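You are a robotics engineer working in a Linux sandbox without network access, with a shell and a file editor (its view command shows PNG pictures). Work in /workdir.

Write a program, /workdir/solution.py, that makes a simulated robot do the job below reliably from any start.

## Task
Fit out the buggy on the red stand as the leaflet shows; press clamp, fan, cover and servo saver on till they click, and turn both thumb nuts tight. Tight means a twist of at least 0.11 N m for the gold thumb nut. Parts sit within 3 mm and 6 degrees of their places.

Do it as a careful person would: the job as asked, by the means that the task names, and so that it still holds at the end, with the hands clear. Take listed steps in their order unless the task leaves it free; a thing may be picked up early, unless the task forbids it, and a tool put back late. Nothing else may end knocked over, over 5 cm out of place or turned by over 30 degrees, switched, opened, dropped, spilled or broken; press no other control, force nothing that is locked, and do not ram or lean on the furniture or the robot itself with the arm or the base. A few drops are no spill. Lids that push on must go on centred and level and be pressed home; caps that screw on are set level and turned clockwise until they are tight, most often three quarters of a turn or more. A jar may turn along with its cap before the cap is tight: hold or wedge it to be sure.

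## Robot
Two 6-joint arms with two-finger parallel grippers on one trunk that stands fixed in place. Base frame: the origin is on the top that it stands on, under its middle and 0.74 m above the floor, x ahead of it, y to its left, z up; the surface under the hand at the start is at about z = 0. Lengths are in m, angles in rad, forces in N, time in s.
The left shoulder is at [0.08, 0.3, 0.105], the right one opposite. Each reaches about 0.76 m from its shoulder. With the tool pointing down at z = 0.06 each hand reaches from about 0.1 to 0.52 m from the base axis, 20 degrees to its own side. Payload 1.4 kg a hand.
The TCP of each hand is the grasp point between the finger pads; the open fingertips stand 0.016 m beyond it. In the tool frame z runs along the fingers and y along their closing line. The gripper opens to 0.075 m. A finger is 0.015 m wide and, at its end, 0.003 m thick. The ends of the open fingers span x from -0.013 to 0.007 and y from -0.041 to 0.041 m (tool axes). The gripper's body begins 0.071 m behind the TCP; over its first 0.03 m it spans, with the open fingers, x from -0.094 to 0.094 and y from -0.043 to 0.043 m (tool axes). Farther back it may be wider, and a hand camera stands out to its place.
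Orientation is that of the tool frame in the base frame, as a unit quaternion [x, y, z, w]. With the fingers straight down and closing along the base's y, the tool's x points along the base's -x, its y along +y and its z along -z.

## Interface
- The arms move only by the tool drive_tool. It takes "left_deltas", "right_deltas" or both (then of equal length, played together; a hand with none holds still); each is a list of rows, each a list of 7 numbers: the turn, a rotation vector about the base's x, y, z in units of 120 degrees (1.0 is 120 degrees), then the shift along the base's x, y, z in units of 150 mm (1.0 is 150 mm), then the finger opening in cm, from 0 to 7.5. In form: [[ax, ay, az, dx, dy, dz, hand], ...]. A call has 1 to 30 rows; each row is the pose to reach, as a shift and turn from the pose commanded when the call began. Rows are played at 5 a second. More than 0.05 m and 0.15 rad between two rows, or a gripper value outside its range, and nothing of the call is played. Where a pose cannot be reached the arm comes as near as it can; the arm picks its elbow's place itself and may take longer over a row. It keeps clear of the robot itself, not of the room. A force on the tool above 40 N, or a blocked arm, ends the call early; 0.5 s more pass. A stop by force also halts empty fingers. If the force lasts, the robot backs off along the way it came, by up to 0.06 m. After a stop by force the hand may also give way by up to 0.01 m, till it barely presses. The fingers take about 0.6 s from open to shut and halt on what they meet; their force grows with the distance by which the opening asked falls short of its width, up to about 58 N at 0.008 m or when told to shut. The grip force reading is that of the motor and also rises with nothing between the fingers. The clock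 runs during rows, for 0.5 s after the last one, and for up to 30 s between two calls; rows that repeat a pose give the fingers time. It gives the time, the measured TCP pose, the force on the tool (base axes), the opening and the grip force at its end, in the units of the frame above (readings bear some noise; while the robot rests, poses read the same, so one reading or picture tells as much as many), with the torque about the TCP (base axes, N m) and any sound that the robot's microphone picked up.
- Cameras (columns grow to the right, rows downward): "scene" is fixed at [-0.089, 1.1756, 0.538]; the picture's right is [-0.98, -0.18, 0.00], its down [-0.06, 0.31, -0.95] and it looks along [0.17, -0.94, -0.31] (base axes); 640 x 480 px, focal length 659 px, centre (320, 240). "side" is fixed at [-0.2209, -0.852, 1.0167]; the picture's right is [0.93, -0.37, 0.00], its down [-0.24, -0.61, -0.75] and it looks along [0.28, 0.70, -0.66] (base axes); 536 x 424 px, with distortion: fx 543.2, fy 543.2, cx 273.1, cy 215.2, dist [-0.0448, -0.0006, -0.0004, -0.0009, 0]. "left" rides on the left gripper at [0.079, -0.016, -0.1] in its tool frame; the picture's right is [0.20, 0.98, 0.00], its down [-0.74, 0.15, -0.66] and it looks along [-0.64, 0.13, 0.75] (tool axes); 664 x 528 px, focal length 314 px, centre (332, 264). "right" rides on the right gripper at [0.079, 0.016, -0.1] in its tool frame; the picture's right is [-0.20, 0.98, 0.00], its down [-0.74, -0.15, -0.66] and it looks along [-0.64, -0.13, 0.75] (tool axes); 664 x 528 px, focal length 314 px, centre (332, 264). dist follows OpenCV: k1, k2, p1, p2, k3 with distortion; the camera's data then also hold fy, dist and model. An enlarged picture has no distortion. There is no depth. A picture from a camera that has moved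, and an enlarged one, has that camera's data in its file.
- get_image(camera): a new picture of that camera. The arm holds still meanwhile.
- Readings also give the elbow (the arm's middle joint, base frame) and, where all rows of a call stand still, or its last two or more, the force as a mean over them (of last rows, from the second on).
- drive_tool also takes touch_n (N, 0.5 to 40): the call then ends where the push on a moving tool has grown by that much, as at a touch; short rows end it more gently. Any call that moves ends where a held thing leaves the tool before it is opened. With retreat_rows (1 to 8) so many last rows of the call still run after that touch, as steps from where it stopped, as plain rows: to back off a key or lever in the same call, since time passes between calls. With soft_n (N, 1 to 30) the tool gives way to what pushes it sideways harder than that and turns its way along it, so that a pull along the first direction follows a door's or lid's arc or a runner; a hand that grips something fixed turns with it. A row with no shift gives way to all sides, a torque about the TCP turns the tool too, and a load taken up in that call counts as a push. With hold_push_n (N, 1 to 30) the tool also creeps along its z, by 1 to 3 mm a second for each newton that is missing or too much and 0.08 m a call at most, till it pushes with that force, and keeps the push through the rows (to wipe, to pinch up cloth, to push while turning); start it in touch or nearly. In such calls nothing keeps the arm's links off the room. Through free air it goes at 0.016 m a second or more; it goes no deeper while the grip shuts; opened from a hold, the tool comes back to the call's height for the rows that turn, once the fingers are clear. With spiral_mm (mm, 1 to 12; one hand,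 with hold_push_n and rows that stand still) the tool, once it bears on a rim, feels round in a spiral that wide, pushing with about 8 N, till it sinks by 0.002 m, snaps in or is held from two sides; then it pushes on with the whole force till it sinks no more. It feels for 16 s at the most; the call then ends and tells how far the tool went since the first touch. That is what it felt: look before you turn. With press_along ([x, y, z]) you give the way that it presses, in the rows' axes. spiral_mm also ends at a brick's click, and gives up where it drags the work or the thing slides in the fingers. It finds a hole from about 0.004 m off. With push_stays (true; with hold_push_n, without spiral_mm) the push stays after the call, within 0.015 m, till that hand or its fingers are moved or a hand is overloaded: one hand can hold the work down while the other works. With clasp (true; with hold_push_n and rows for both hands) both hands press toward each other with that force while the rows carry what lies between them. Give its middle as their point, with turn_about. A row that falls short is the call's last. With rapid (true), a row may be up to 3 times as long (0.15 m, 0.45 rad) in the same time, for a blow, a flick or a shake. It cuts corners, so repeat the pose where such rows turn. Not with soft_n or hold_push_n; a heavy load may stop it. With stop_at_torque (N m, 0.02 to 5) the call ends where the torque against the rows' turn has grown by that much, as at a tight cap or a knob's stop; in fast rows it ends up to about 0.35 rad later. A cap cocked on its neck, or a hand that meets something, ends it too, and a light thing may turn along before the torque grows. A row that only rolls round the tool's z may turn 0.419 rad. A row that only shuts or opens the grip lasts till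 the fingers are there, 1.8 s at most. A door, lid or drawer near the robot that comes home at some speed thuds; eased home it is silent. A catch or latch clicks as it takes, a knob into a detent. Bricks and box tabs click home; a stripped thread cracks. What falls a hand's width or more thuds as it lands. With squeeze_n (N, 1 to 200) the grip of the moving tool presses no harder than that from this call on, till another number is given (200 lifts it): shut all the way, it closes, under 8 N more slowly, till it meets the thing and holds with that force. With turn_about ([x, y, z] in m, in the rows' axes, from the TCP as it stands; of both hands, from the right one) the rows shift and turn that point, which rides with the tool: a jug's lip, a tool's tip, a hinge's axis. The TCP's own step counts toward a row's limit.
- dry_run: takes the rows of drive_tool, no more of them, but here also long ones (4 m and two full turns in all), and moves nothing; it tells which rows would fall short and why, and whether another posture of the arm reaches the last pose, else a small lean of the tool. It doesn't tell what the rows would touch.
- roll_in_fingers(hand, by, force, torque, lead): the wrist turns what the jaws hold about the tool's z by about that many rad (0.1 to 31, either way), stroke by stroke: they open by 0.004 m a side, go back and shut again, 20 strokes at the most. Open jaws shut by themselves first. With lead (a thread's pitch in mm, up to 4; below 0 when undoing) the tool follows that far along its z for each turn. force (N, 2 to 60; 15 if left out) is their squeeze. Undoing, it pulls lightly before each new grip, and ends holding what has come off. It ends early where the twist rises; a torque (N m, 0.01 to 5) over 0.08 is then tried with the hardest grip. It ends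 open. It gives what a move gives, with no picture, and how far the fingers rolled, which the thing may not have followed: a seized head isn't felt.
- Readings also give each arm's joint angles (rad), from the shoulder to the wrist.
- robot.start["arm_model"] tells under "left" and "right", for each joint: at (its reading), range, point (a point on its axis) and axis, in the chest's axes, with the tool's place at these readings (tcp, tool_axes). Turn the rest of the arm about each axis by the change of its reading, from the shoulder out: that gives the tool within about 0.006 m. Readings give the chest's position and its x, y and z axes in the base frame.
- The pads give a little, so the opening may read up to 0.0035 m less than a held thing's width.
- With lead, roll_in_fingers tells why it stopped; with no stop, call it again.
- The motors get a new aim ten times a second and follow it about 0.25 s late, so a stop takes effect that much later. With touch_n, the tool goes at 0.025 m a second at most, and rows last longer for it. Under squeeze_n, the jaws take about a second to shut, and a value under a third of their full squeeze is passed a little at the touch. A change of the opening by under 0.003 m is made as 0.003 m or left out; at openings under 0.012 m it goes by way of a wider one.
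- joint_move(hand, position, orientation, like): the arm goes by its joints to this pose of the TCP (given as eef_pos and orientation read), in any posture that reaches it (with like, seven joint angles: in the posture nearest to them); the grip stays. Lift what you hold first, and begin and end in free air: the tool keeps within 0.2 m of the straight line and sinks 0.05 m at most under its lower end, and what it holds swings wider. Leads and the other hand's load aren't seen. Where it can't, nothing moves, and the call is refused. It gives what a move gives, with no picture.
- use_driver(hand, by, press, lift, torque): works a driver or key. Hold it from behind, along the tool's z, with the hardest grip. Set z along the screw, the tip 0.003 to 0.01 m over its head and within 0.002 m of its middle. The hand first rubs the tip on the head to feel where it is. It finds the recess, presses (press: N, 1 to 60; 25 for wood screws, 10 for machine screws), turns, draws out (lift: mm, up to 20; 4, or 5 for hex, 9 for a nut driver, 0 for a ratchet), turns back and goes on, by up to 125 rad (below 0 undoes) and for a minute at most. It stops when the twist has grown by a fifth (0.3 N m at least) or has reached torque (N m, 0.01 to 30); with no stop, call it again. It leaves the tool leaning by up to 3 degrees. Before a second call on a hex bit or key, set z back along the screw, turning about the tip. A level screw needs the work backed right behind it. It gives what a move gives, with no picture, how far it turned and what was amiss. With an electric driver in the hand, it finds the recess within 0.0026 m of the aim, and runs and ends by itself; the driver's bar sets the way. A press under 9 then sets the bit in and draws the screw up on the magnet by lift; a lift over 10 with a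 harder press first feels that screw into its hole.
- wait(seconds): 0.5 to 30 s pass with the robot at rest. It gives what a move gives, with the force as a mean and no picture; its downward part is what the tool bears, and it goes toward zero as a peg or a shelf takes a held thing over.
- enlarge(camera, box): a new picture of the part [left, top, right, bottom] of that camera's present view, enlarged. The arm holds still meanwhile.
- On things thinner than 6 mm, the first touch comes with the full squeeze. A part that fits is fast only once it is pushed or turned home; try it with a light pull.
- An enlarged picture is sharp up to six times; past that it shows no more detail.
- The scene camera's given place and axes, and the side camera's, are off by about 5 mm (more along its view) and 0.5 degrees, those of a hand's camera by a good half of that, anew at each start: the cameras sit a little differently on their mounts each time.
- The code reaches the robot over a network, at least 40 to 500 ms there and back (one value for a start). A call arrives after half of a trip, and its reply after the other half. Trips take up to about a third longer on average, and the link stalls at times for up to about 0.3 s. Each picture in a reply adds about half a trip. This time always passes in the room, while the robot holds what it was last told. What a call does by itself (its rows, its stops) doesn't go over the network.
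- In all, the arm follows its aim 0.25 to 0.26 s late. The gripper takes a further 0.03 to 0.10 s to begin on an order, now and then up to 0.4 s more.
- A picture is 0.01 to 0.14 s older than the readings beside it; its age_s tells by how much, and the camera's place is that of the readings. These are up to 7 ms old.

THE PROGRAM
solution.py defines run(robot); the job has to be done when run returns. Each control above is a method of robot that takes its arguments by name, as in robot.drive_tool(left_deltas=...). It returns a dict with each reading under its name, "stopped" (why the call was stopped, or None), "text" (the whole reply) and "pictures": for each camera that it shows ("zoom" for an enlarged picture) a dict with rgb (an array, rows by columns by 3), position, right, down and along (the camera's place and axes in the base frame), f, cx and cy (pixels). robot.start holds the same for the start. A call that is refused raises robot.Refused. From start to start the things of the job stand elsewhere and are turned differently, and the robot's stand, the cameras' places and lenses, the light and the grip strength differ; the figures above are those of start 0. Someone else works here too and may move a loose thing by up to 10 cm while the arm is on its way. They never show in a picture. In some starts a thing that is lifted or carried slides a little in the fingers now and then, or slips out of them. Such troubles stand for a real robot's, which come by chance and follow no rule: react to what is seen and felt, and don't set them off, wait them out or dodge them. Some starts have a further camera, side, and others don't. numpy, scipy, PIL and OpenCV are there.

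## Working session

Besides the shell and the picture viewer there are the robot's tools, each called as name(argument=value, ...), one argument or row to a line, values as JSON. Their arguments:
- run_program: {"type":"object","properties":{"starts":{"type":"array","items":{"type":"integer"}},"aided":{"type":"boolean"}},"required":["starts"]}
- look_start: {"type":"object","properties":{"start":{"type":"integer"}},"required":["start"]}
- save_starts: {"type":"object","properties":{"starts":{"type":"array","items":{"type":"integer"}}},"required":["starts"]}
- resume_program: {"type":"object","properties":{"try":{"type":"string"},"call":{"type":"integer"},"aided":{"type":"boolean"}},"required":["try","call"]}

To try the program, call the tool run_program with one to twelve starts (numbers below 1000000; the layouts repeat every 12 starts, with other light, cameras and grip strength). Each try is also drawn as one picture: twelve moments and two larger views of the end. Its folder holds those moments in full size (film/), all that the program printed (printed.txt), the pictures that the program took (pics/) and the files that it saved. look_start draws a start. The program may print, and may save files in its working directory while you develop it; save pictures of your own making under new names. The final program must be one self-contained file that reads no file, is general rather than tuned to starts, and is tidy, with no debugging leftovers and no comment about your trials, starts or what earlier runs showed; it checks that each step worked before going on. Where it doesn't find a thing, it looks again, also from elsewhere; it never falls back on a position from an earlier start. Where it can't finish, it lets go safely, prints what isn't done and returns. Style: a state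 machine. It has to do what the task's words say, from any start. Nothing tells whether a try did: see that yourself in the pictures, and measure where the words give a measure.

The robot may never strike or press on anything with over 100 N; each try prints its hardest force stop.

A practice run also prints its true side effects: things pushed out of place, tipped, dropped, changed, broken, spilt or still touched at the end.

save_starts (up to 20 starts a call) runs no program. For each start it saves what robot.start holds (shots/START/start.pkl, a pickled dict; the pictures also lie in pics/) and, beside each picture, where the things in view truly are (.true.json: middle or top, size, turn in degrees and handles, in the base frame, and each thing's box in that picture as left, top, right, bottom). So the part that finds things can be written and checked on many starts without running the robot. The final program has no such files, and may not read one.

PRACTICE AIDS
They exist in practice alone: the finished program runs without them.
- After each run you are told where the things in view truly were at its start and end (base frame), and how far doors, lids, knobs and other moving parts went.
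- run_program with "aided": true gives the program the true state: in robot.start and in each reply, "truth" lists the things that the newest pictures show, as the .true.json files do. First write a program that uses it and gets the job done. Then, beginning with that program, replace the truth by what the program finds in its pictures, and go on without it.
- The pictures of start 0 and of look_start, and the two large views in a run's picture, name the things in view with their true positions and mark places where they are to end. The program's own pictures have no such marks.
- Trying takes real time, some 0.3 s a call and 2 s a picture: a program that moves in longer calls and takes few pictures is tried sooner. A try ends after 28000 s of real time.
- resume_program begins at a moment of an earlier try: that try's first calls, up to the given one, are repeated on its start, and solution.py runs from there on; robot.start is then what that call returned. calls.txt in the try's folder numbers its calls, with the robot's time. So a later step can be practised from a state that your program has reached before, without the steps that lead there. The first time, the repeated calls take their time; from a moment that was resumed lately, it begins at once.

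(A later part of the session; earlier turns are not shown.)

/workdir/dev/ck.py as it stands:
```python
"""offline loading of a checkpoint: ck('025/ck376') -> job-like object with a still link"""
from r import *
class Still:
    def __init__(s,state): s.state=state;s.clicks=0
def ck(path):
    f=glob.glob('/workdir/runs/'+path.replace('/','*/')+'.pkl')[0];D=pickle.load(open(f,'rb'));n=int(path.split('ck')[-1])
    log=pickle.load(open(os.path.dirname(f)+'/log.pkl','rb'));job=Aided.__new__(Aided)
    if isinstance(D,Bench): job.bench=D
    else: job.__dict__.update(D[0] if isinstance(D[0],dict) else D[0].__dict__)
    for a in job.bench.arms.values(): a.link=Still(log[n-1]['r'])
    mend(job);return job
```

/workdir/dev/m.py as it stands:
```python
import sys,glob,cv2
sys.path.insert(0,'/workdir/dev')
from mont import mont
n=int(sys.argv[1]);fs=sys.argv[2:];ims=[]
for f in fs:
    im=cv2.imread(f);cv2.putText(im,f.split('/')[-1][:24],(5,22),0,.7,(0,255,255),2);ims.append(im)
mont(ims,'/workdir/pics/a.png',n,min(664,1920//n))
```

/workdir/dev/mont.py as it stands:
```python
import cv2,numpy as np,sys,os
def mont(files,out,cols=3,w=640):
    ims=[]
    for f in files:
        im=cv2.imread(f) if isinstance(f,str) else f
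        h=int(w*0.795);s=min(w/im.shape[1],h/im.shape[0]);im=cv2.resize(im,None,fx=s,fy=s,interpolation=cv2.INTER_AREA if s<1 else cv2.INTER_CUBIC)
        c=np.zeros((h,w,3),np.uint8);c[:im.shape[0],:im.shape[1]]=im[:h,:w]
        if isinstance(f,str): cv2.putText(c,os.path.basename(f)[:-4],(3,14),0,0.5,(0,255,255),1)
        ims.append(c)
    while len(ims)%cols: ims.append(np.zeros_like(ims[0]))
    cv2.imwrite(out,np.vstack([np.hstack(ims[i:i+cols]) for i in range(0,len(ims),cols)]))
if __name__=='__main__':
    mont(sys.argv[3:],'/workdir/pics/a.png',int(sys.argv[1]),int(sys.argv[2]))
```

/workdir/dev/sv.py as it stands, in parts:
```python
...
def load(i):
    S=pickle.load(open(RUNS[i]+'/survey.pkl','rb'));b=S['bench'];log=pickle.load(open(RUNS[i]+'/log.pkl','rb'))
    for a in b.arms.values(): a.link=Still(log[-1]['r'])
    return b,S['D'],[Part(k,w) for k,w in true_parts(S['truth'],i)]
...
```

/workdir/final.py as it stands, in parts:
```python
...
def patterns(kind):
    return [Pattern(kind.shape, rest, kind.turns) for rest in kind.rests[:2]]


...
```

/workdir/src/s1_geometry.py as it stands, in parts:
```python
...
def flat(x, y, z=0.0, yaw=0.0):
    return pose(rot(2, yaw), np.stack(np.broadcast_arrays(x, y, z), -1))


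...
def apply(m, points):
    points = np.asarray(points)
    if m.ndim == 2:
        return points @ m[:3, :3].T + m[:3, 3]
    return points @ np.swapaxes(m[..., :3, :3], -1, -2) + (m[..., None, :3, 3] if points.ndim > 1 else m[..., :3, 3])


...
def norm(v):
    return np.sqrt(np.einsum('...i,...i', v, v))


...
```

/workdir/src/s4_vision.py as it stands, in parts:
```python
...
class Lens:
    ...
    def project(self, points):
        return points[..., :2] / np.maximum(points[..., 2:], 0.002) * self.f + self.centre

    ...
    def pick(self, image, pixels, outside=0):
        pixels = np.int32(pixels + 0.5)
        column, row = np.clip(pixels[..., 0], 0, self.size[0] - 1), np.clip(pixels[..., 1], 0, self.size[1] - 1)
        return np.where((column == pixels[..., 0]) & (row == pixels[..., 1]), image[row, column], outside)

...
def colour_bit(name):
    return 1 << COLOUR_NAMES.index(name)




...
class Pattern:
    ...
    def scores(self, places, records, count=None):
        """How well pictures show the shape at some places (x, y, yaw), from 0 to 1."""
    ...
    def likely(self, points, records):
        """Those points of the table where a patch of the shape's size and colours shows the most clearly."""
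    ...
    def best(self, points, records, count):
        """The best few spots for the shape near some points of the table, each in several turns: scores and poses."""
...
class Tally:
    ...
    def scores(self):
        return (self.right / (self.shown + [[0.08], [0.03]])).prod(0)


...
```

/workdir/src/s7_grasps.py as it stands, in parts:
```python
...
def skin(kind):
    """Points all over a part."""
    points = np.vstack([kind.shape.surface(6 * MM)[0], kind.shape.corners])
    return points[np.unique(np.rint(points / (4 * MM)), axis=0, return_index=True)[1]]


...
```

View /workdir/pics/a.png

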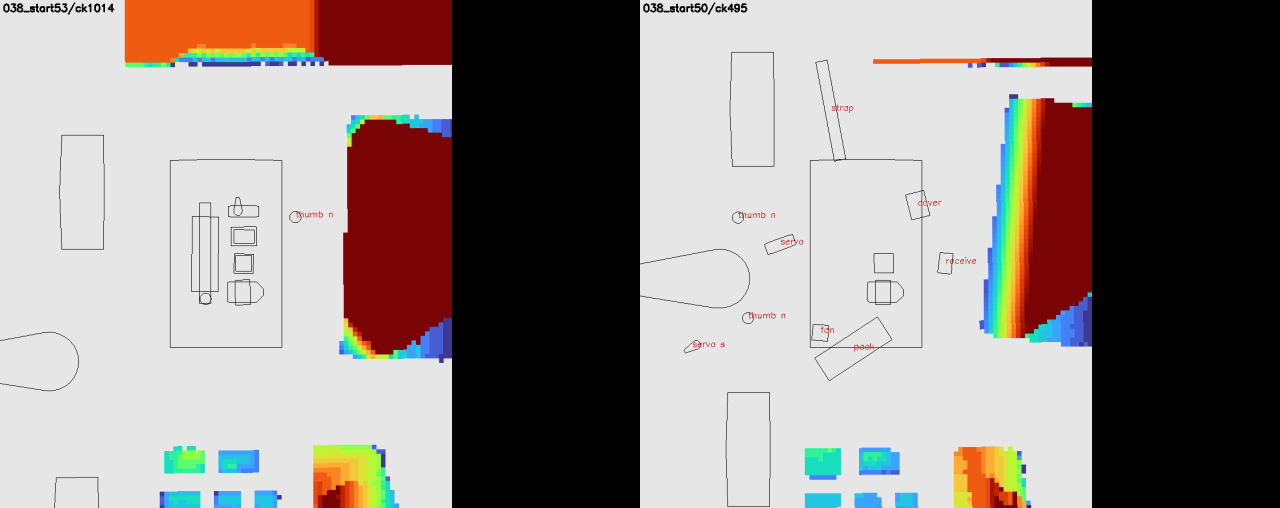

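```bash
cd /workdir/runs && grep -E "MOVE|rake |raked|TROUBLE|truth (fan|strap)|cand fan|load strap|aside|grip|missing" 038_start50/out.txt | awk '$1>=322' | cut -c1-140 | head -60; grep -E "cand fan" 038_start50/out.txt | head -5
```

```text
323 673s rake fan [25.8 144.3 5.6] 21.8
323 676s MOVE servo left 0 0 > 0 0 [-150.0 15.0 0] 0 tip [0 0 18.0] w 20.0
330 684s grip [0.23 0.75 0.2] 19.2 20.0 58.4 [0.1 -0.3 2.6]
342 703s rake fan [25.8 144.3 5.6] 6.4
342 703s MOVE strap right 0 0 > 0 0 [-225.0 -185.0 0] 0 tip [0 0 6.0] w 11.5
345 709s    truth strap at [-35.0 -282.0 7.0] yaw 73.0 tilt 0 | error [0.88 0.03 -0.82] 0.16
352 712s grip [0.41 -0.16 0.07] 10.9 11.5 58.8 [-0.1 -0.7 0.8]
355 717s load strap 0.96 352 [-0.85 -0.17 0.28] [0.28 -0.35 -0.11]
365 729s rake fan [25.8 144.3 5.6] 4.6
365 729s MOVE strap left 0.85 12.0 > 3.8 12.0 [-5.5 208.3 3.0] [141.0 0 0] tip [0 -13.0 7.1] w 11.5
368 736s    truth strap at [-200.0 -176.0 7.0] yaw 99.0 tilt 0 | error [-10.6 -6.2 0.09] 0.24
373 738s grip [0.28 -0.29 0.57] 0 11.5 42.4 [0.3 0.8 0.4]
376 739s TROUBLE the fingers did not close on the strap as they should
381 757s rake fan [25.8 144.3 5.6] 5.6
381 757s MOVE strap left 1.81 12.0 > 3.8 12.0 [-5.5 208.3 3.0] [141.0 0 0] tip [0 -13.0 7.1] w 11.5
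383 764s    truth strap at [-142.0 -152.0 7.0] yaw 100.0 tilt 0 | error [-33.1 -5.9 0.04] -0.22
390 768s grip [0.51 -1.71 0.38] 10.7 11.5 57.7 [0.4 1.1 -0.7]
393 782s TROUBLE the left arm stopped: stopped in row 30 (left hand): the held thing left the tool; the commanded pose is now the measured o
400 796s    cand fan 0.69 0.35 305 TRUE [-0.57 0.82] 0
400 796s    cand fan 0.65 0.17 264 TURNED [-0.6 2.95] 45
400 796s    cand fan 0.64 0.18 268 TURNED [-0.59 2.99] 41
400 797s    cand fan 0.44 0.38 317 TRUE [-0.69 0.95] 2
416 821s    cand fan 0.4 0.07 346 TURNED [11.4 -5.7] 29
416 822s    cand fan 0.06 0.2 376 FALSE
416 822s missing ['fan']
425 842s    cand fan 0.63 0.42 245 TRUE [-2 0.78] 1
425 843s    cand fan 0.58 0.16 237 TURNED [-5.8 -1.79] 31
425 844s    cand fan 0.35 0.13 230 TURNED [-5.9 2.01] 30
433 861s    cand fan 0.44 0.22 144 TRUE [-10.7 -2.39] 2
433 862s    cand fan 0.41 0.34 168 TRUE [-2.13 -1.02] 0
433 863s    cand fan 0.19 0.04 263 TURNED [-11.3 14.8] 41
436 874s    cand fan 0.01 0.01 270 FALSE
436 874s missing ['fan']
448 902s    cand fan 0.2 0.02 330 FALSE
448 903s    cand fan 0.13 0.17 331 FALSE
452 911s    cand fan 0.66 0.25 269 TRUE [-1.14 0.56] 5
452 912s    cand fan 0.64 0.15 273 TURNED [-2.1 7.7] 37
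452 913s    cand fan 0.52 0.13 266 TURNED [-2.36 2.16] 33
455 921s    cand fan 0.68 0.19 171 FALSE
455 921s    cand fan 0.57 0.31 179 FALSE
455 922s    cand fan 0.29 0.09 260 FALSE
459 927s    cand fan 0.5 0.34 247 FALSE
459 928s    cand fan 0.43 0.06 245 FALSE
459 929s    cand fan 0.41 0.33 247 FALSE
459 929s missing ['fan']
472 958s    cand fan 0.71 0.24 141 FALSE
472 959s    cand fan 0.69 0.33 179 FALSE
472 959s    cand fan 0.29 0.15 287 FALSE
472 959s missing []
473 972s rake fan [-80.5 -139.9 5.6] inf
473 978s MOVE servo saver left 0 0 > 0 0 [-300.0 -160.0 0] 0 tip [0 0 3] w 15.0
482 984s grip [-0.87 -0.99 1.03] 13.4 15.0 58.1 [0 1.6 -0.1]
494 1011s rake fan [-80.5 -139.9 5.6] inf
495 1014s TROUBLE there is no way to take the fan
500 1022s missing ['fan']
509 1046s    cand fan 0.6 0.17 186 FALSE
509 1047s    cand fan 0.58 0.16 182 FALSE
509 1047s    cand fan 0.12 0.06 272 FALSE
515 1057s missing ['fan']
526 1086s    cand fan 0.63 0.08 211 FALSE
103 348s    cand fan 0.82 0.33 196 TURNED [-0.22 1.88] 37
103 349s    cand fan 0.76 0.5 188 TRUE [-0.16 0.26] 1
103 351s    cand fan 0.58 0.3 195 TURNED [-0.28 2.21] 34
400 796s    cand fan 0.69 0.35 305 TRUE [-0.57 0.82] 0
400 796s    cand fan 0.65 0.17 264 TURNED [-0.6 2.95] 45
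```

```bash
cd /workdir/runs && grep -E "receiver" 038_start48/out.txt | grep -v " part " | cut -c1-140 | head -24; grep -c . 038_start48/out.txt; ls 038_start48/fit*p.jpg | wc -l
```

```text
113 396s    cand receiver 0.3 0.18 692 FALSE
113 396s missing ['receiver', 'thumb nut']
120 438s missing ['receiver', 'thumb nut']
134 480s missing ['receiver']
140 496s guess receiver 0.27 [-75.5 206.0]
144 501s guess receiver 0.25 [237.7 197.9]
147 505s    cand receiver 0.29 0.06 679 FALSE
147 505s    cand receiver 0.27 0.14 670 FALSE
147 506s    cand receiver 0.26 0.14 677 FALSE
147 506s    cand receiver 0.25 0.11 675 FALSE
147 507s    cand receiver 0.23 0.07 700 FALSE
147 508s    cand receiver 0.2 0.05 618 FALSE
147 508s    cand receiver 0.27 0.13 668 FALSE
147 508s identified 0.07 receiver
147 508s missing ['receiver']
153 521s guess receiver 0.28 [-76.2 205.7]
156 526s guess receiver 0.26 [238.2 197.7]
159 531s    cand receiver 0.28 0.04 644 FALSE
159 531s    cand receiver 0.27 0.09 600 FALSE
159 531s    cand receiver 0.26 0.08 664 FALSE
159 532s    cand receiver 0.24 0.14 590 FALSE
159 533s    cand receiver 0.21 0.04 633 FALSE
159 535s    cand receiver 0.24 0.08 591 FALSE
159 535s identified 0.07 receiver
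528
37
```

```bash
cd /workdir && python dev/m.py 3 runs/038_start50/fit0368p.jpg runs/038_start50/fit0383p.jpg runs/038_start50/fit0400p.jpg runs/038_start50/fit0425p.jpg runs/038_start50/fit0472p.jpg runs/038_start50/fit0633p.jpg; awk '$1>=360 && $1<=385' runs/038_start50/out.txt | cut -c1-130
```

```text
361 721s put down [-0.51 -1.91 -1.29 -0.3 0.11 -0.62] [-0.5 -0.7 7.3]
365 723s CHECKPOINT choose 3
365 729s rake fan [25.8 144.3 5.6] 4.6
365 729s MOVE strap left 0.85 12.0 > 3.8 12.0 [-5.5 208.3 3.0] [141.0 0 0] tip [0 -13.0 7.1] w 11.5
368 736s part strap 0.96 567 [14.9 4.7 0.09] [-0 -0.04 -0.14]
368 736s    truth strap at [-200.0 -176.0 7.0] yaw 99.0 tilt 0 | error [-10.6 -6.2 0.09] 0.24
373 738s grip [0.28 -0.29 0.57] 0 11.5 42.4 [0.3 0.8 0.4]
376 739s TROUBLE the fingers did not close on the strap as they should
380 744s buggy left 0.78 321 [0.34 -0.84 0.03 -8.2 3.7 2.58]
380 745s part strap 0.7 363 [-0.05 -1.05 -0.21] [0.03 0.01 1.6]
380 745s    cand strap 0.75 0.7 363 FALSE
380 745s part strap 0.68 370 [0.64 -1.15 -0.2] [0.02 0.01 2.35]
380 745s    cand strap 0.71 0.68 370 FALSE
380 745s identified 0.6 strap
381 746s CHECKPOINT choose 3
381 757s rake fan [25.8 144.3 5.6] 5.6
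381 757s MOVE strap left 1.81 12.0 > 3.8 12.0 [-5.5 208.3 3.0] [141.0 0 0] tip [0 -13.0 7.1] w 11.5
383 764s part strap 0.7 603 [2.08 0.3 0.04] [-0 -0.03 0.32]
383 764s    truth strap at [-142.0 -152.0 7.0] yaw 100.0 tilt 0 | error [-33.1 -5.9 0.04] -0.22
```

View /workdir/pics/a.png

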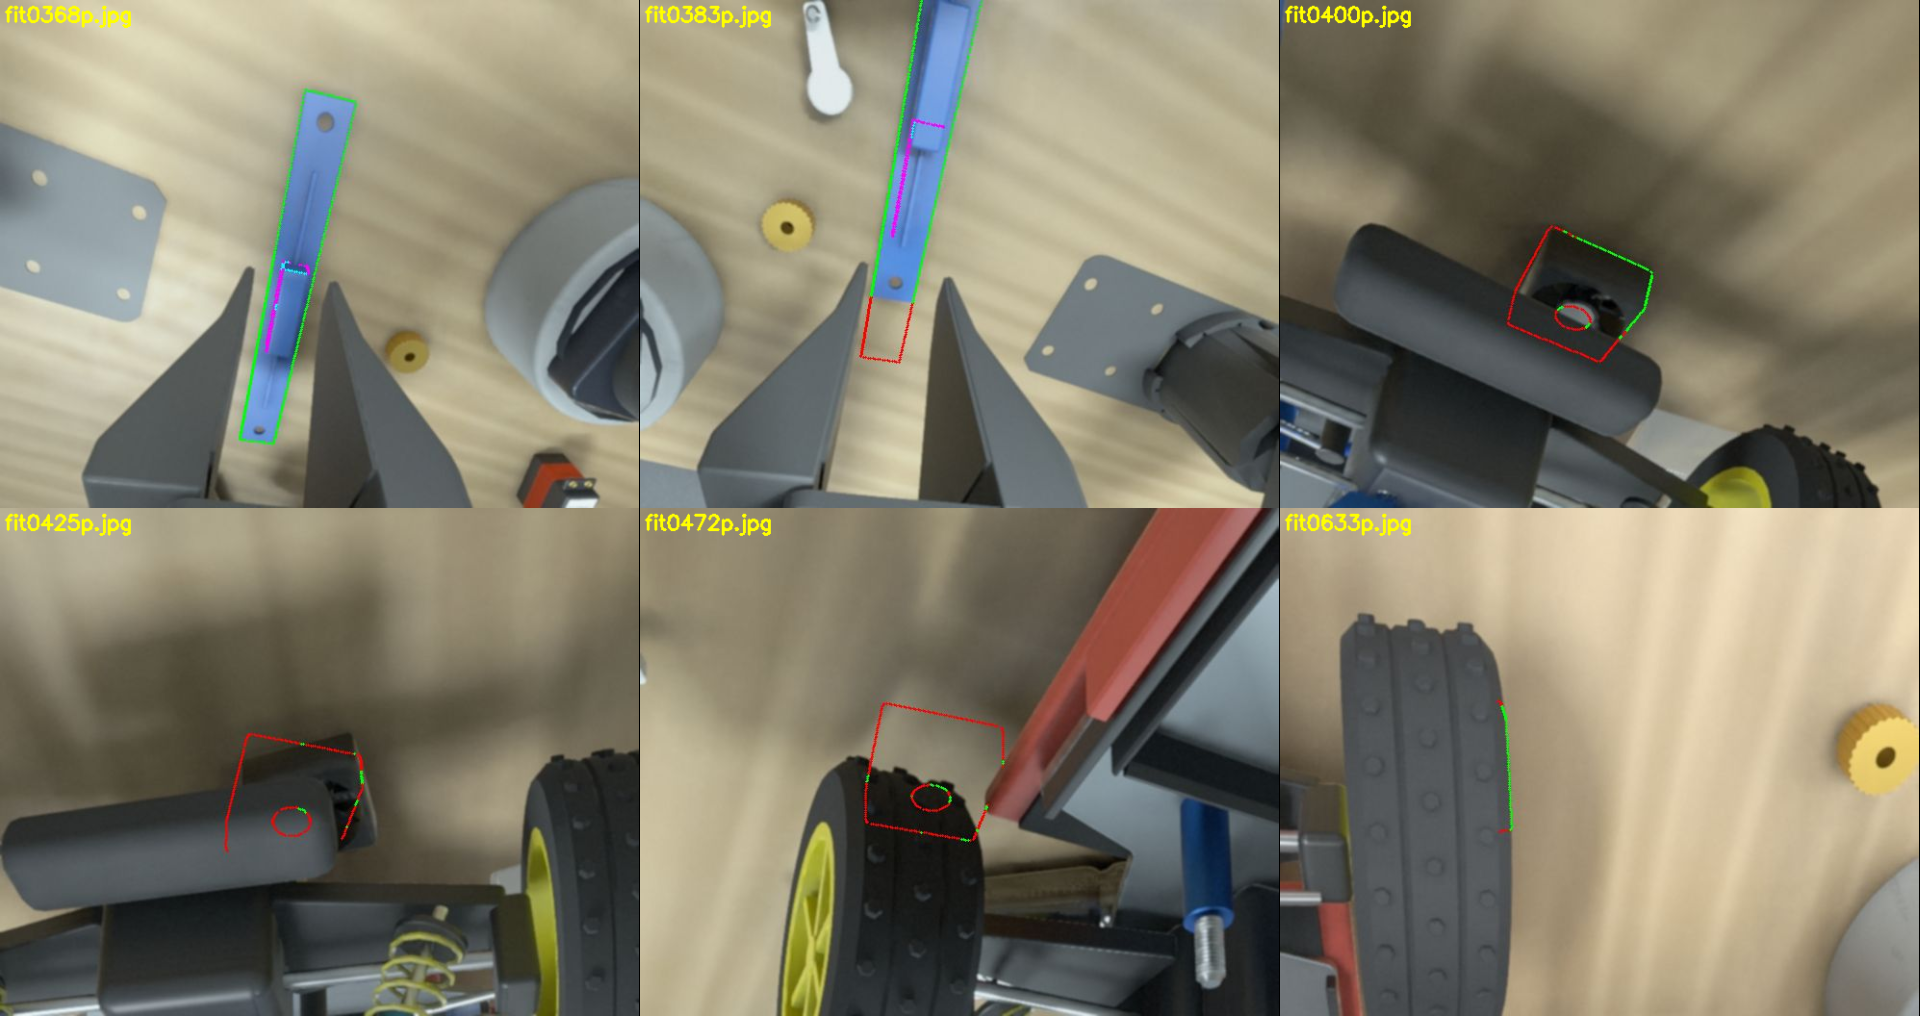

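```bash
cd /workdir/runs && grep -E " buggy |off after|base off|mount" 038_start50/out.txt | awk '$1<30 || $1>=340' | cut -c1-110 | head -64
```

```text
3 7s buggy guess left 0.23 [277.7 39.1] -0.26
6 17s mount left 0.74 [2.43 -1.55 -2.74 3.2 -0.27 -3.2]
6 21s buggy left 0.88 1467 [-0.95 1.43 3.8 2.05 -33.2 7.0]
10 35s buggy left 0.84 1794 [-2.59 -3.3 2.24 -20.1 10.2 -0.82]
13 43s buggy left 0.77 1163 [1.83 0.45 0.43 -4.4 2.03 6.0]
16 47s buggy left 0.78 1394 [0.67 1.08 -0.41 -4.7 -1.49 0.15]
19 50s buggy left 0.8 1600 [0.71 -1.75 0.11 -6.1 -4.2 -3.5]
19 50s base off [10.2 1.67 -1.59 4.1 -9.6 9.3]
23 59s mount right 0.78 [-1.42 -2.99 -0.4 3.2 1.7 -1.45]
23 62s buggy right 0.79 1916 [8.8 8.7 2.92 15.9 -21.6 35.6]
26 71s buggy right 0.76 1937 [3.2 -0.03 1.58 6.8 -1.55 2.49]
29 81s buggy right 0.78 1481 [1.55 1.26 2.55 4.8 -7.7 1.23]
380 744s buggy left 0.78 321 [0.34 -0.84 0.03 -8.2 3.7 2.58]
397 786s buggy left 0.41 453 [-0.92 0.59 -1.16 5.0 -2.53 -12.3]
400 795s buggy left 0.35 354 [0.67 3.2 -1.75 6.0 -8.8 -15.5]
404 801s buggy left 0.27 301 [0.94 1.74 -1.07 9.1 3.1 -2.58]
407 805s buggy left 0.38 661 [-2.32 2.72 -0.53 3.2 4.6 -6.7]
410 809s buggy left 0.33 523 [-0.55 1 -0.32 0.11 4.0 -4.4]
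413 813s buggy left 0.41 634 [0.76 1.54 0.7 2.46 -1.47 -5.1]
416 819s buggy left 0.33 234 [-1.59 -1.36 0.25 -7.9 7.6 1.41]
418 827s buggy left 0.3 466 [-0.36 -0.5 -0.65 0.22 2.08 -4.1]
420 832s buggy left 0.4 390 [-1.21 -2.32 1.77 -9.2 -0.04 -9.3]
422 835s buggy left 0.31 416 [4.0 0.68 -3.4 6.9 -5.3 4.2]
425 840s buggy left 0.43 410 [-0.42 5.8 -2.47 5.3 1.28 1.1]
429 852s buggy right 0.24 384 [-0.18 1.85 0.79 8.1 -3.4 5.2]
433 858s buggy left 0.36 441 [-1.55 3.7 -0.47 11.0 -8.9 -9.9]
436 871s buggy left 0.37 846 [-0.63 0.62 -0.77 3.1 0.71 -7.8]
438 877s buggy left 0.24 170 [-1.04 -1 -0.21 -2.31 2.29 -3.1]
440 884s buggy left 0.17 345 [1.02 -0.59 0.8 -2.79 -1.23 3.1]
442 893s off after travel [9.3 -8.9 38.3 -40.5 19.0 17.7]
445 894s buggy right 0.3 328 [-0.04 0.6 0.54 2.66 7.9 -7.1]
448 900s buggy right 0 0 [0 -0 0 0 0 0]
452 909s buggy left 0.27 357 [-0.06 0.9 -1.76 5.4 -0.4 -2.65]
455 919s buggy left 0.38 923 [0.64 1.08 -1.1 2.51 1.81 0.81]
459 926s buggy right 0 0 [0 -0 0 0 0 0]
460 931s off after travel [16.9 32.7 -45.2 19.0 14.3 12.0]
464 934s buggy left 0.44 437 [-1.24 1.52 -1.15 4.3 8.2 -6.2]
466 939s buggy left 0.39 563 [-1.21 0.22 0.56 -3.3 5.6 -0.79]
469 948s buggy left 0.38 425 [-0.07 -1.69 1.21 -2.62 -1.56 -2.22]
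472 955s buggy left 0.38 953 [-0.2 0.73 -0.83 13.0 -0.17 -4.6]
499 1021s buggy right 0.29 535 [-1.7 2.6 0.48 1.54 -0.43 10.6]
502 1028s buggy right 0.43 451 [-1.61 -0.41 1.78 -0.26 1.94 0.05]
504 1034s buggy right 0.45 128 [-0.51 1.67 1.8 -1.53 3.1 -4.9]
506 1039s buggy right 0.39 291 [-3.9 5.5 2.74 13.4 5.1 6.4]
509 1044s buggy right 0.29 869 [-0.09 0.05 0.22 3.5 -1.43 3.4]
512 1051s buggy right 0.34 1054 [-0.21 1.39 0.17 6.5 0.41 5.3]
515 1057s buggy right 0.4 857 [1.56 0.08 0.58 -0.43 -4.0 -6.2]
517 1062s buggy right 0.28 325 [1.51 0.26 2.26 1.44 1.27 -8.6]
519 1067s buggy right 0.4 207 [-1 4.3 3.4 -0.78 -7.4 0.99]
522 1074s buggy left 0.41 521 [-0.19 -2.56 0.38 -6.1 4.1 -2.88]
526 1084s buggy right 0.21 322 [0.6 -0.34 0.41 -5.0 -11.1 -0.15]
529 1092s buggy right 0.29 311 [3.8 -1.37 1.41 -10.5 -21.7 1.18]
532 1098s buggy right 0.19 16 [0.66 1.51 2.08 5.3 -1.64 -0.78]
536 1104s buggy left 0 0 [0 -0 0 0 0 0]
540 1109s buggy right 0.17 460 [0.76 0.25 -0.26 1.71 6.2 -11.6]
542 1114s buggy right 0.34 207 [-2.72 4.2 2.6 10.6 2.16 3.6]
544 1119s buggy right 0.38 392 [1.12 -1.74 -0.83 -5.7 7.2 -4.2]
547 1124s buggy left 0.47 310 [-0.08 -4.4 0.59 -7.0 -1.26 -4.2]
551 1131s buggy right 0.31 415 [-0.61 3.5 1.39 -5.3 -3.3 5.9]
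555 1137s buggy left 0.45 506 [-1.17 7.3 -0.77 13.6 -5.3 -11.3]
559 1143s buggy left 0.29 327 [1.61 1.35 -1.4 5.9 -4.0 -1.57]
563 1149s buggy left 0.38 367 [-2.74 2.26 -1.88 1.39 3.9 -18.7]
567 1154s buggy left 0.41 459 [-0.63 0.9 -0.22 1.76 -2.48 -2.74]
572 1162s buggy right 0.35 867 [-2 0.32 0.76 4.4 11.4 -5.7]
```

```bash
cd /workdir/dev && cat > p3.py <<'EOF'
from ck import *
from x import true_parts
job=ck('038_start48/ck506');b=job.bench;f=job.finder
log=pickle.load(open('/workdir/runs/038_start48/log.pkl','rb'))
w=flat(.005,.146,0,(-146+90)*DEG);P=apply(w,skin(RECEIVER))[::4]
near=norm(f.cells-w[:3,3])<.012
print('looks',f.looks[near].round(1),'records',len(f.records),'rounds',job.rounds)
for i,r in enumerate(f.records):
    c=r.pick(r.colours,r.project(apply(inv(r.camera),P)),0)
    if (c>0).mean()>.05: print(i,(r.camera[:3,3]*1000).round(),'free',(c>0).mean().round(2),'purple',((c&colour_bit('purple'))>0).mean().round(2))
for p in patterns(RECEIVER): print(p.scores(np.array([[.005,.146,-56*DEG]]),f.records),[(round(s,2),(x[:2,3]*1000).round()) for s,x in p.best(p.likely(f.cells,f.records),f.records,5)])
EOF
python p3.py; sed -n '/^class Record/,$p' ../src/s4_vision.py; grep -E "explore" ../runs/038_start48/out.txt | cut -d' ' -f1,4,5 | tr '\n' ';'
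```

```text
looks [3.9 4.8 4.8 4.5 4.6 3.9 5.5] records 86 rounds 7
13 [ 97. 398. 247.] free 0.68 purple 0.46
23 [-361. -244.   70.] free 0.96 purple 0.18
24 [-171.  511.  183.] free 1.0 purple 0.39
31 [ 17. 265. 236.] free 0.32 purple 0.29
37 [163. -55. 192.] free 0.14 purple 0.07
45 [-273. -218.   96.] free 0.43 purple 0.07
46 [-157.  -16.  138.] free 0.18 purple 0.07
52 [-189.  192.  231.] free 0.14 purple 0.11
57 [-383. -237.  101.] free 0.54 purple 0.25
58 [-180.  379.  202.] free 0.71 purple 0.32
62 [-45. 324.  78.] free 1.0 purple 0.61
72 [-49. 325. 107.] free 1.0 purple 0.5
73 [193. 374. 182.] free 0.46 purple 0.29
74 [221. 223. 238.] free 0.29 purple 0.21
75 [168. 386. 243.] free 0.18 purple 0.14
[0.3712] [(np.float64(0.28), array([236., 197.])), (np.float64(0.26), array([231., 193.])), (np.float64(0.26), array([232., 193.])), (np.float64(0.24), array([235., 190.])), (np.float64(0.26), array([240., 195.])), (np.float64(0.26), array([241., 196.])), (np.float64(0.19), array([-80., 201.])), (np.float64(0.22), array([-76., 200.])), (np.float64(0.2), array([-76., 205.])), (np.float64(0.2), array([-73., 201.])), (np.float64(0.26), array([-76., 206.])), (np.float64(0.2), array([-86., 202.])), (np.float64(0.2), array([254., 343.])), (np.float64(0.17), array([254., 345.])), (np.float64(0.15), array([246., 339.])), (np.float64(0.14), array([253., 340.])), (np.float64(0.15), array([248., 337.])), (np.float64(0.2), array([253., 343.])), (np.float64(0.2), array([230., 111.])), (np.float64(0.18), array([233., 108.])), (np.float64(0.19), array([235.,  96.])), (np.float64(0.18), array([241., 115.])), (np.float64(0.16), array([235., 119.])), (np.float64(0.19), array([229., 101.])), (np.float64(0.2), array([ 236., -204.])), (np.float64(0.18), array([ 239., -205.])), (np.float64(0.19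), array([ 238., -201.])), (np.float64(0.16), array([ 232., -196.])), (np.float64(0.18), array([ 230., -201.])), (np.float64(0.18), array([ 232., -200.]))]
class Record(Lens):
    """A picture reduced to the colours that each pixel may have, one bit for each, and none where the view is screened.

    Tones are taken against the wood nearby, which shares their light, shade and glare.
    """

    def __init__(self, view, camera, screened):
        super().__init__(view.f, view.centre + 0.5, view.size)
        self.camera = camera
        tones = np.log(view.rgb + 12) @ np.float32([[1, 0, -1], [0.66, -1, 0.34], [1 / 3] * 3]).T

        def like_wood(warmth, leeway, tint):
            return (np.abs(tones[..., 0] - warmth) < leeway) & (np.abs(tones[..., 1]) < tint) & (tones[..., 2] > 3.7) & (screened == 0)

        plain = tones[like_wood(WOOD_WARMTH, 0.16, 0.06) & (tones[..., 2] < 5.1)]
        if len(plain) > 2000:
            tones[..., :2] -= np.median(plain[::7, :2], 0) - (WOOD_WARMTH, 0)
        wood = like_wood(np.interp(tones[..., 2], (4.9, 5.25, 5.45, 5.55), (0.46, 0.4, 0.28, 0.2)), 0.13, 0.05)
        sums = cv2.resize(np.dstack([tones * wood[..., None], np.float32(wood)]), None, fx=0.25, fy=0.25, interpolation=cv2.INTER_AREA)
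        sums = sum(share * cv2.GaussianBlur(sums, (0, 0), width * view.f) for width, share in ((0.0065, 1), (0.02, 0.05)))
        sums += np.float32([WOOD_WARMTH, 0, 4.7, 1]) * 1e-4
        nearby = cv2.resize(sums[..., :3] / sums[..., 3:], wood.shape[::-1])
        tones = np.dstack([tones[..., 0] / nearby[..., 0], tones[..., 1], tones[..., 2] - nearby[..., 2]])
        self.colours = np.zeros(wood.shape, np.int32)
        for name, spans in TONES.items():
            self.colours[(cv2.inRange(tones, *np.array(spans, float).T) > 0) & (screened == 0)] |= colour_bit(name)

    def at(self, pixels):
        return self.pick(self.colours, pixels)

    def detail(self, points):
        """How much this picture counts at points of the world."""
        return np.minimum(self.f / 1500 / norm(points - self.camera[:3, 3]), 1.5) ** 2

    def shows(self, points):
        return self.detail(points) @ (self.at(self.project(apply(inv(self.camera), points))) > 0)


class Pattern:
    """Coloured points on a shape as it rests on the table. Pictures should show these colours, and wood round them."""

    def __init__(self, shape, rest, turns=1):
        points, normals, colours = shape.surface(np.clip(shape.radius / 7, 3 * MM, 12 * MM))
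        self.rest = shifted(rest, -apply(rest, shape.middle) * (1, 1, 0))
        points, normals, corners = apply(self.rest, points), normals @ rest[:3, :3].T, apply(self.rest, shape.corners)
        chances = (normals[:, 2] + 0.5).clip(0) * (colours != COLOUR_NAMES.index('any')) / np.bincount(colours)[colours] ** 0.7
        shown = np.random.default_rng(0).choice(len(points), min(300, np.count_nonzero(chances)), False, chances / chances.sum())
        self.points, self.normals, self.bits = np.float32(points[shown]), np.float32(normals[shown]), 1 << colours[shown]
        self.hull = np.float32(corners[np.unique((corners @ ball('any', 1, 0)[1].T).argmax(0))])
        self.middle, self.reach = apply(self.rest, shape.middle), norm(corners - corners.mean(0)).max()
        self.yaws = np.arange(24 // turns if rest[2, 2] > 0.9 else 24) * 15 * DEG

    def scores(self, places, records, count=None):
        """How well pictures show the shape at some places (x, y, yaw), from 0 to 1."""
        poses, middles = flat(places[:, 0], places[:, 1], 0, places[:, 2]), places * (1, 1, 0) + self.middle
        tally = Tally(len(places))
        shown = np.array([record.detail(middles) * record.inside(record.project(apply(inv(record.camera), middles)), -0.2 * record.f)
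                          for record in records])
        for record, detail in zip(records, shown):
            near = np.nonzero(detail > 0.12 * shown.max(0))[0]
            local = np.float32(inv(record.camera) @ poses[near])
            eyes = np.float32(inv(local)[:, :3, 3] - self.middle)
            corners = record.project(apply(local, self.hull))
            outmost = np.take_along_axis(corners, (corners @ COMPASS.T).argmax(1)[..., None], 1)
            ring = (outmost + np.roll(outmost, 1, 1)) / 2 + (COMPASS + np.roll(COMPASS, 1, 0)) * (0.0025 * record.f / norm(eyes))[:, None, None]
            tally.add(near, detail[near], record.at(record.project(apply(local, self.points[:count]))),
                      self.bits[:count], np.maximum(unit(eyes) @ self.normals[:count].T, 0), record.at(ring))
        return tally.scores()

    def likely(self, points, records):
        """Those points of the table where a patch of the shape's size and colours shows the most clearly."""
        tally, bits = Tally(len(points)), np.bitwise_or.reduce(self.bits)
        for record in records:
            seen = apply(inv(record.camera), points + 0.7 * self.middle)
            pixels = record.project(seen)[:, None]
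            ring = pixels + COMPASS[::2] * (self.reach * record.f / norm(seen))[:, None, None]
            tally.add(slice(None), record.detail(points), record.at(pixels), bits, np.ones((1, 1)), record.at(ring))
        scores = tally.scores()
        return points[np.argsort(-scores)[:min(200, np.count_nonzero(scores > 0.15))]]

    def best(self, points, records, count):
        """The best few spots for the shape near some points of the table, each in several turns: scores and poses."""
        places = np.column_stack([np.repeat(points[:, :2], len(self.yaws), 0), np.tile(self.yaws, len(points))])
        scores = np.concatenate([self.scores(some, records, 70) for some in np.array_split(places, len(places) // 4000 + 1)])
        random, found, step = np.random.default_rng(0), [], 0.003 + self.reach / 20
        for _ in range(count):
            if scores.max(initial=0) < 0.05:
                break
            near = norm(places[:, :2] - places[scores.argmax(), :2]) < 0.6 * self.reach
            sectors = np.rint(wrap(places[:, 2] - places[scores.argmax(), 2]) / (60 * DEG)) % 6
            tried = places[[np.argmax((scores + 1) * near * (sectors == sector)) for sector in np.unique(sectors)]]
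            scores[near] = 0
            points = self.points[:20] + tried[0] * (1, 1, 0)
            telling = sorted(records, key=lambda record: -record.shows(points))[:8]
            for spread in np.array([1, 0.8, 0.6, 0.4, 0.3, 0.2])[:, None] * (step, step, 0.13):
                tried = tried[:, None] + random.normal(size=(30, 3)) * spread * np.linspace(0, 1.3, 30)[:, None]
                rated = self.scores(tried.reshape(-1, 3), telling).reshape(len(tried), -1)
                tried = tried[np.arange(len(tried)), rated.argmax(1)]
            found += zip(rated.max(1), flat(tried[:, 0], tried[:, 1], 0, tried[:, 2]) @ self.rest)
        return found


BACKDROP = 0.5


class Tally:
    """Sums up, over pictures, how much of a shape has the right colours and how much round it is wood."""

    def __init__(self, count):
        self.shown, self.right = np.zeros((2, 2, count))

    def add(self, which, detail, colours, wanted, weights, ring):
        weights = weights / weights.sum(1, keepdims=True)
        self.shown[:, which] += detail * [(weights * (colours > 0)).sum(1), (ring > 0).mean(1)]
        ground = np.maximum(ring & colour_bit('wood') > 0, BACKDROP * (ring & colour_bit('backdrop') > 0))
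        self.right[:, which] += detail * [(weights * (colours & wanted > 0)).sum(1), ground.mean(1)]

    def scores(self):
        return (self.right / (self.shown + [[0.08], [0.03]])).prod(0)


class Outline:
    """Points on the visible edges of a shape, with the change of colour that is expected across each."""

    def __init__(self, view, shape, where, others=(), count=500):
        self.view = view
        ends = shape.corners[shape.edges]
        facing = np.einsum('ijk,ik->ij', shape.normals, inv(where)[:3, 3] - ends[:, 0]) > 0
        seen = apply(where, ends)
        used = (facing[:, 0] != facing[:, 1]) | (facing.all(1) & shape.sharp)
        corners = view.project(seen)
        used &= (seen[..., 2].max(1) > 0.02) & (corners.max(1) > 0).all(1) & (corners.min(1) < view.size).all(1)
        used = np.nonzero(used)[0]
        length = norm(seen[used, 1] - seen[used, 0]) * view.f / np.maximum(seen[used, :, 2].mean(1), 0.05)
        total = np.r_[0, np.cumsum(length)]
        spacing = max(2.5, min(total[-1] / (2.5 * count), 9.0))
        marks = np.arange(spacing / 2, total[-1], spacing)
        k = np.searchsorted(total, marks, 'right') - 1
        edge, t = used[k], ((marks - total[k]) / length[k])[:, None]
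        points = seen[edge, 0] * (1 - t) + seen[edge, 1] * t
        pixels = view.project(points)
        keep = (points[:, 2] > 0.02) & view.inside(pixels, 4)
        edge, t, points, pixels = edge[keep], t[keep], points[keep], pixels[keep]
        along = unit(view.project(points + 1e-4 * unit(seen[edge, 1] - seen[edge, 0])) - pixels)
        across = along[:, ::-1] * (-1, 1)
        rays = view.rays(np.vstack([pixels + s * across for s in (-0.3, 0.3, -2.5, 2.5)]))
        hits = cast([(shape, where), *others], rays)
        distance, colour, normal, thing = [h.reshape((4, len(pixels)) + h.shape[1:]) for h in hits]
        depth = norm(points)
        keep = (distance[:2].max(0) > depth - 0.0008) & (thing[:2] == 0).any(0) & ((thing[:2] == 0) | (distance[:2] > depth - 0.0012)).all(0)
        unknown = colour == COLOUR_NAMES.index('any')
        keep &= ~(unknown & (thing == 0)).any(0) & (colour[0] == colour[2]) & (colour[1] == colour[3])
        keep &= (colour[0] != colour[1]) | ((normal[0] * normal[1]).sum(1) < 0.8) & (colour[0] != COLOUR_NAMES.index('black'))
        self.contrast = COLOUR_FEATURES[colour[1]] - COLOUR_FEATURES[colour[0]]
        self.plain = (colour[0] == colour[1]) | unknown.any(0)
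        self.contrast, self.plain, self.colours = self.contrast[keep], self.plain[keep], colour[:2, keep].T
        self.edge, self.t = edge[keep], t[keep]
        self.points, self.pixels, self.across = apply(inv(where), points[keep]), pixels[keep], across[keep]
        self.spacing = spacing

    def candidates(self, reach, step, shaded):
        """The strength and the exact offset of each edge that the picture shows across each point, within reach steps.

        A shape that is shaded may be darker than things that it would outshine in the open.
        """
        offsets = np.arange(-reach - 3, reach + 4)[:, None, None] * step
        along = self.across[:, ::-1] * (1, -1)
        grid = np.swapaxes(self.pixels + offsets * self.across, 0, 1)
        rgb = sum(self.view.sample(grid + s * step * along[:, None]) for s in (-1.2, 0, 1.2)) / 3
        profile = features(rgb)
        change = profile[:, 3:-1] - profile[:, 1:-3]
        expected = self.contrast * (0.6, 1.5, 1.5)
        signed = np.einsum('ijk,ik->ij', change * (1, 1.5, 1.5), unit(expected))
        unsigned = 0.5 * np.abs(change[..., 0])
        value = np.where(self.plain[:, None], unsigned, np.maximum(signed, shaded * unsigned))
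        value /= value + np.where(self.plain, 0.1, np.clip(0.12 * norm(expected), 0.04, 0.15))[:, None]
        here = value[:, 1:-1]
        strength = here * ((here >= value[:, :-2]) & (here > value[:, 2:]) & (here > 0.25))
        slope = rgb[:, 2:] - rgb[:, :-2]
        near = np.einsum('ijck,ijc->ijk', np.lib.stride_tricks.sliding_window_view(slope, 5, 1), slope[:, 2:-2])
        top = near[..., 1:4].argmax(-1)[..., None]
        before, peak, after = np.moveaxis(np.take_along_axis(near, top + np.arange(3), -1), -1, 0)
        fine = np.clip(0.5 * (before - after) / np.minimum(before - 2 * peak + after, -1e-6), -0.6, 0.6)
        return strength, (np.arange(-reach, reach + 1) + top[..., 0] - 1 + fine) * step

    def slopes(self, where):
        """How each point moves across its edge (px) with a small step of the shape in its own frame."""
        seen = apply(where, self.points)
        push = np.c_[self.across, -(self.across * seen[:, :2]).sum(1) / seen[:, 2]] * self.view.f / seen[:, 2:]
        push = push @ where[:3, :3]
        return np.c_[push, np.cross(self.points, push)]

    def offsets(self, where):
        return ((self.view.project(apply(where, self.points)) - self.pixels) * self.across).sum(1)


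class Fit:
    """The pose of a shape in a camera that best explains the edges in some pictures, given a guess and its spread."""

    def __init__(self, views, shape, guess, spread, others=(), reaches=(10, 5, 3), start=None, shaded=False):
        prior = np.diag(1 / np.square(spread)) if np.ndim(spread) == 1 else np.linalg.inv(spread)
        self.where = guess if start is None else start
        self.information, self.score, self.points, self.matches = np.zeros((6, 6)), 0.0, 0, []
        finest = max(v.f for v in views)
        for reach in reaches:
            found = []
            for view in views:
                outline = Outline(view, shape, self.where, others)
                if len(outline.points):
                    span = max(3.0, reach * view.f / finest)
                    step = max(1.0, span / 14)
                    found.append((outline, span, *outline.candidates(int(span / step) + 1, step, shaded)))
            if not found:
                self.score = 0.0
                return
            for narrow in (0.6, 0.4, 0.25, 0.2):
                self.refine(found, narrow, guess, prior)

    def refine(self, found, narrow, guess, prior):
        information, pull, self.matches, good, total = np.zeros((6, 6)), np.zeros(6), [], 0.0, 0.0
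        for outline, span, strength, offset in found:
            width = max(0.8, narrow * span)
            miss = offset - outline.offsets(self.where)[:, None]
            value = strength ** 2 * np.exp(-0.5 * (miss / width) ** 2)
            best = value.argmax(1)[:, None]
            weight, miss = np.take_along_axis(value, best, 1)[:, 0], np.take_along_axis(miss, best, 1)[:, 0]
            slopes = outline.slopes(self.where)
            share = weight * min(1.0, outline.spacing / 12) / (1.2 * width) ** 2
            information += slopes.T @ (slopes * share[:, None])
            pull += slopes.T @ (share * miss)
            counts = np.where(outline.plain, 0.2, 1.0) * outline.spacing / outline.view.f
            good += (counts * np.minimum(1, weight / 0.25)).sum()
            total += counts.sum()
            self.matches.append((outline, miss, weight))
        step = np.linalg.solve(information + prior, pull - prior @ step_of(inv(guess) @ self.where))
        self.where = self.where @ nudge(step)
        self.information, self.score = information, good / total
        self.points = sum(len(outline.points) for outline, *_ in found)


def best_shift(view, shape, where, others=(), reach=40):
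    """Turns a camera's guess of a shape's pose by the shift of its outline that meets the most edges."""
    outline = Outline(view, shape, where, others, 300)
    use = ~outline.plain
    if use.sum() < 12:
        return where, 0.0
    step = max(1.0, reach / 24)
    n = int(reach / step)
    shifts = np.stack(np.meshgrid(*[np.arange(-n, n + 1) * step] * 2), -1).reshape(-1, 2)
    smooth = cv2.GaussianBlur(features(view.rgb), (0, 0), 0.7 * step)
    slope = np.dstack([cv2.Sobel(smooth, cv2.CV_32F, 1, 0), cv2.Sobel(smooth, cv2.CV_32F, 0, 1)]) * step / 4
    at = np.rint(outline.pixels[use, None] + shifts).astype(int)
    inside = view.inside(at)
    at = np.clip(at, 0, view.size - 1)
    expected = unit(outline.contrast[use] * (0.6, 1.5, 1.5)) * (1, 1.5, 1.5)
    pattern = np.float32(np.hstack([expected * outline.across[use, :1], expected * outline.across[use, 1:]]))
    value = np.einsum('ijk,ik->ij', slope[at[..., 1], at[..., 0]], pattern)
    score = (value / (np.abs(value) + 0.12) * inside).mean(0)
    middle = outline.pixels[use].mean(0)
    a, b = view.rays(np.array([middle, middle + shifts[score.argmax()]]))
    return pose(turn(np.cross(a, b))) @ where, score.max()
35 1507.6 5899.1;38 573.6 4602.5;40 515.9 4067.4;43 417.3 3514.0;46 365.1 3113.5;49 219.7 2769.0;51 190.1 2571.0;54 186.1 2410.0;57 173.0 2246.0;59 152.6 2061.6;61 120.4 1921.6;64 139.3 1822.2;67 102.6 1697.0;69 146.0 1604.2;72 111.9 1433.4;75 43.7 1311.8;113 54.1 1133.2;115 77.9 1084.2;117 84.0 1040.9;120 45.2 1141.2;122 25.7 1108.0;124 32.3 1093.0;134 55.9 1234.7;136 57.1 1198.9;138 38.0 1159.9;147 58.8 1307.7;149 38.3 1264.1;151 45.8 1238.2;417 14.5 819.5;419 4.9 804.8;421 13.2 804.2;425 13.7 896.6;428 9.0 886.7;430 19.3 880.8;434 25.2 976.0;437 73.0 957.5;440 47.9 908.0;442 18.1 985.1;445 32.3 980.5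;448 19.4 967.9;461 26.5 1050.1;463 36.7 1043.6;466 87.0 1026.1;480 41.9 1054.2;482 23.5 1031.1;485 30.5 1016.5;497 25.2 1111.4;500 40.6 1092.0;502 27.6 1070.1;
```

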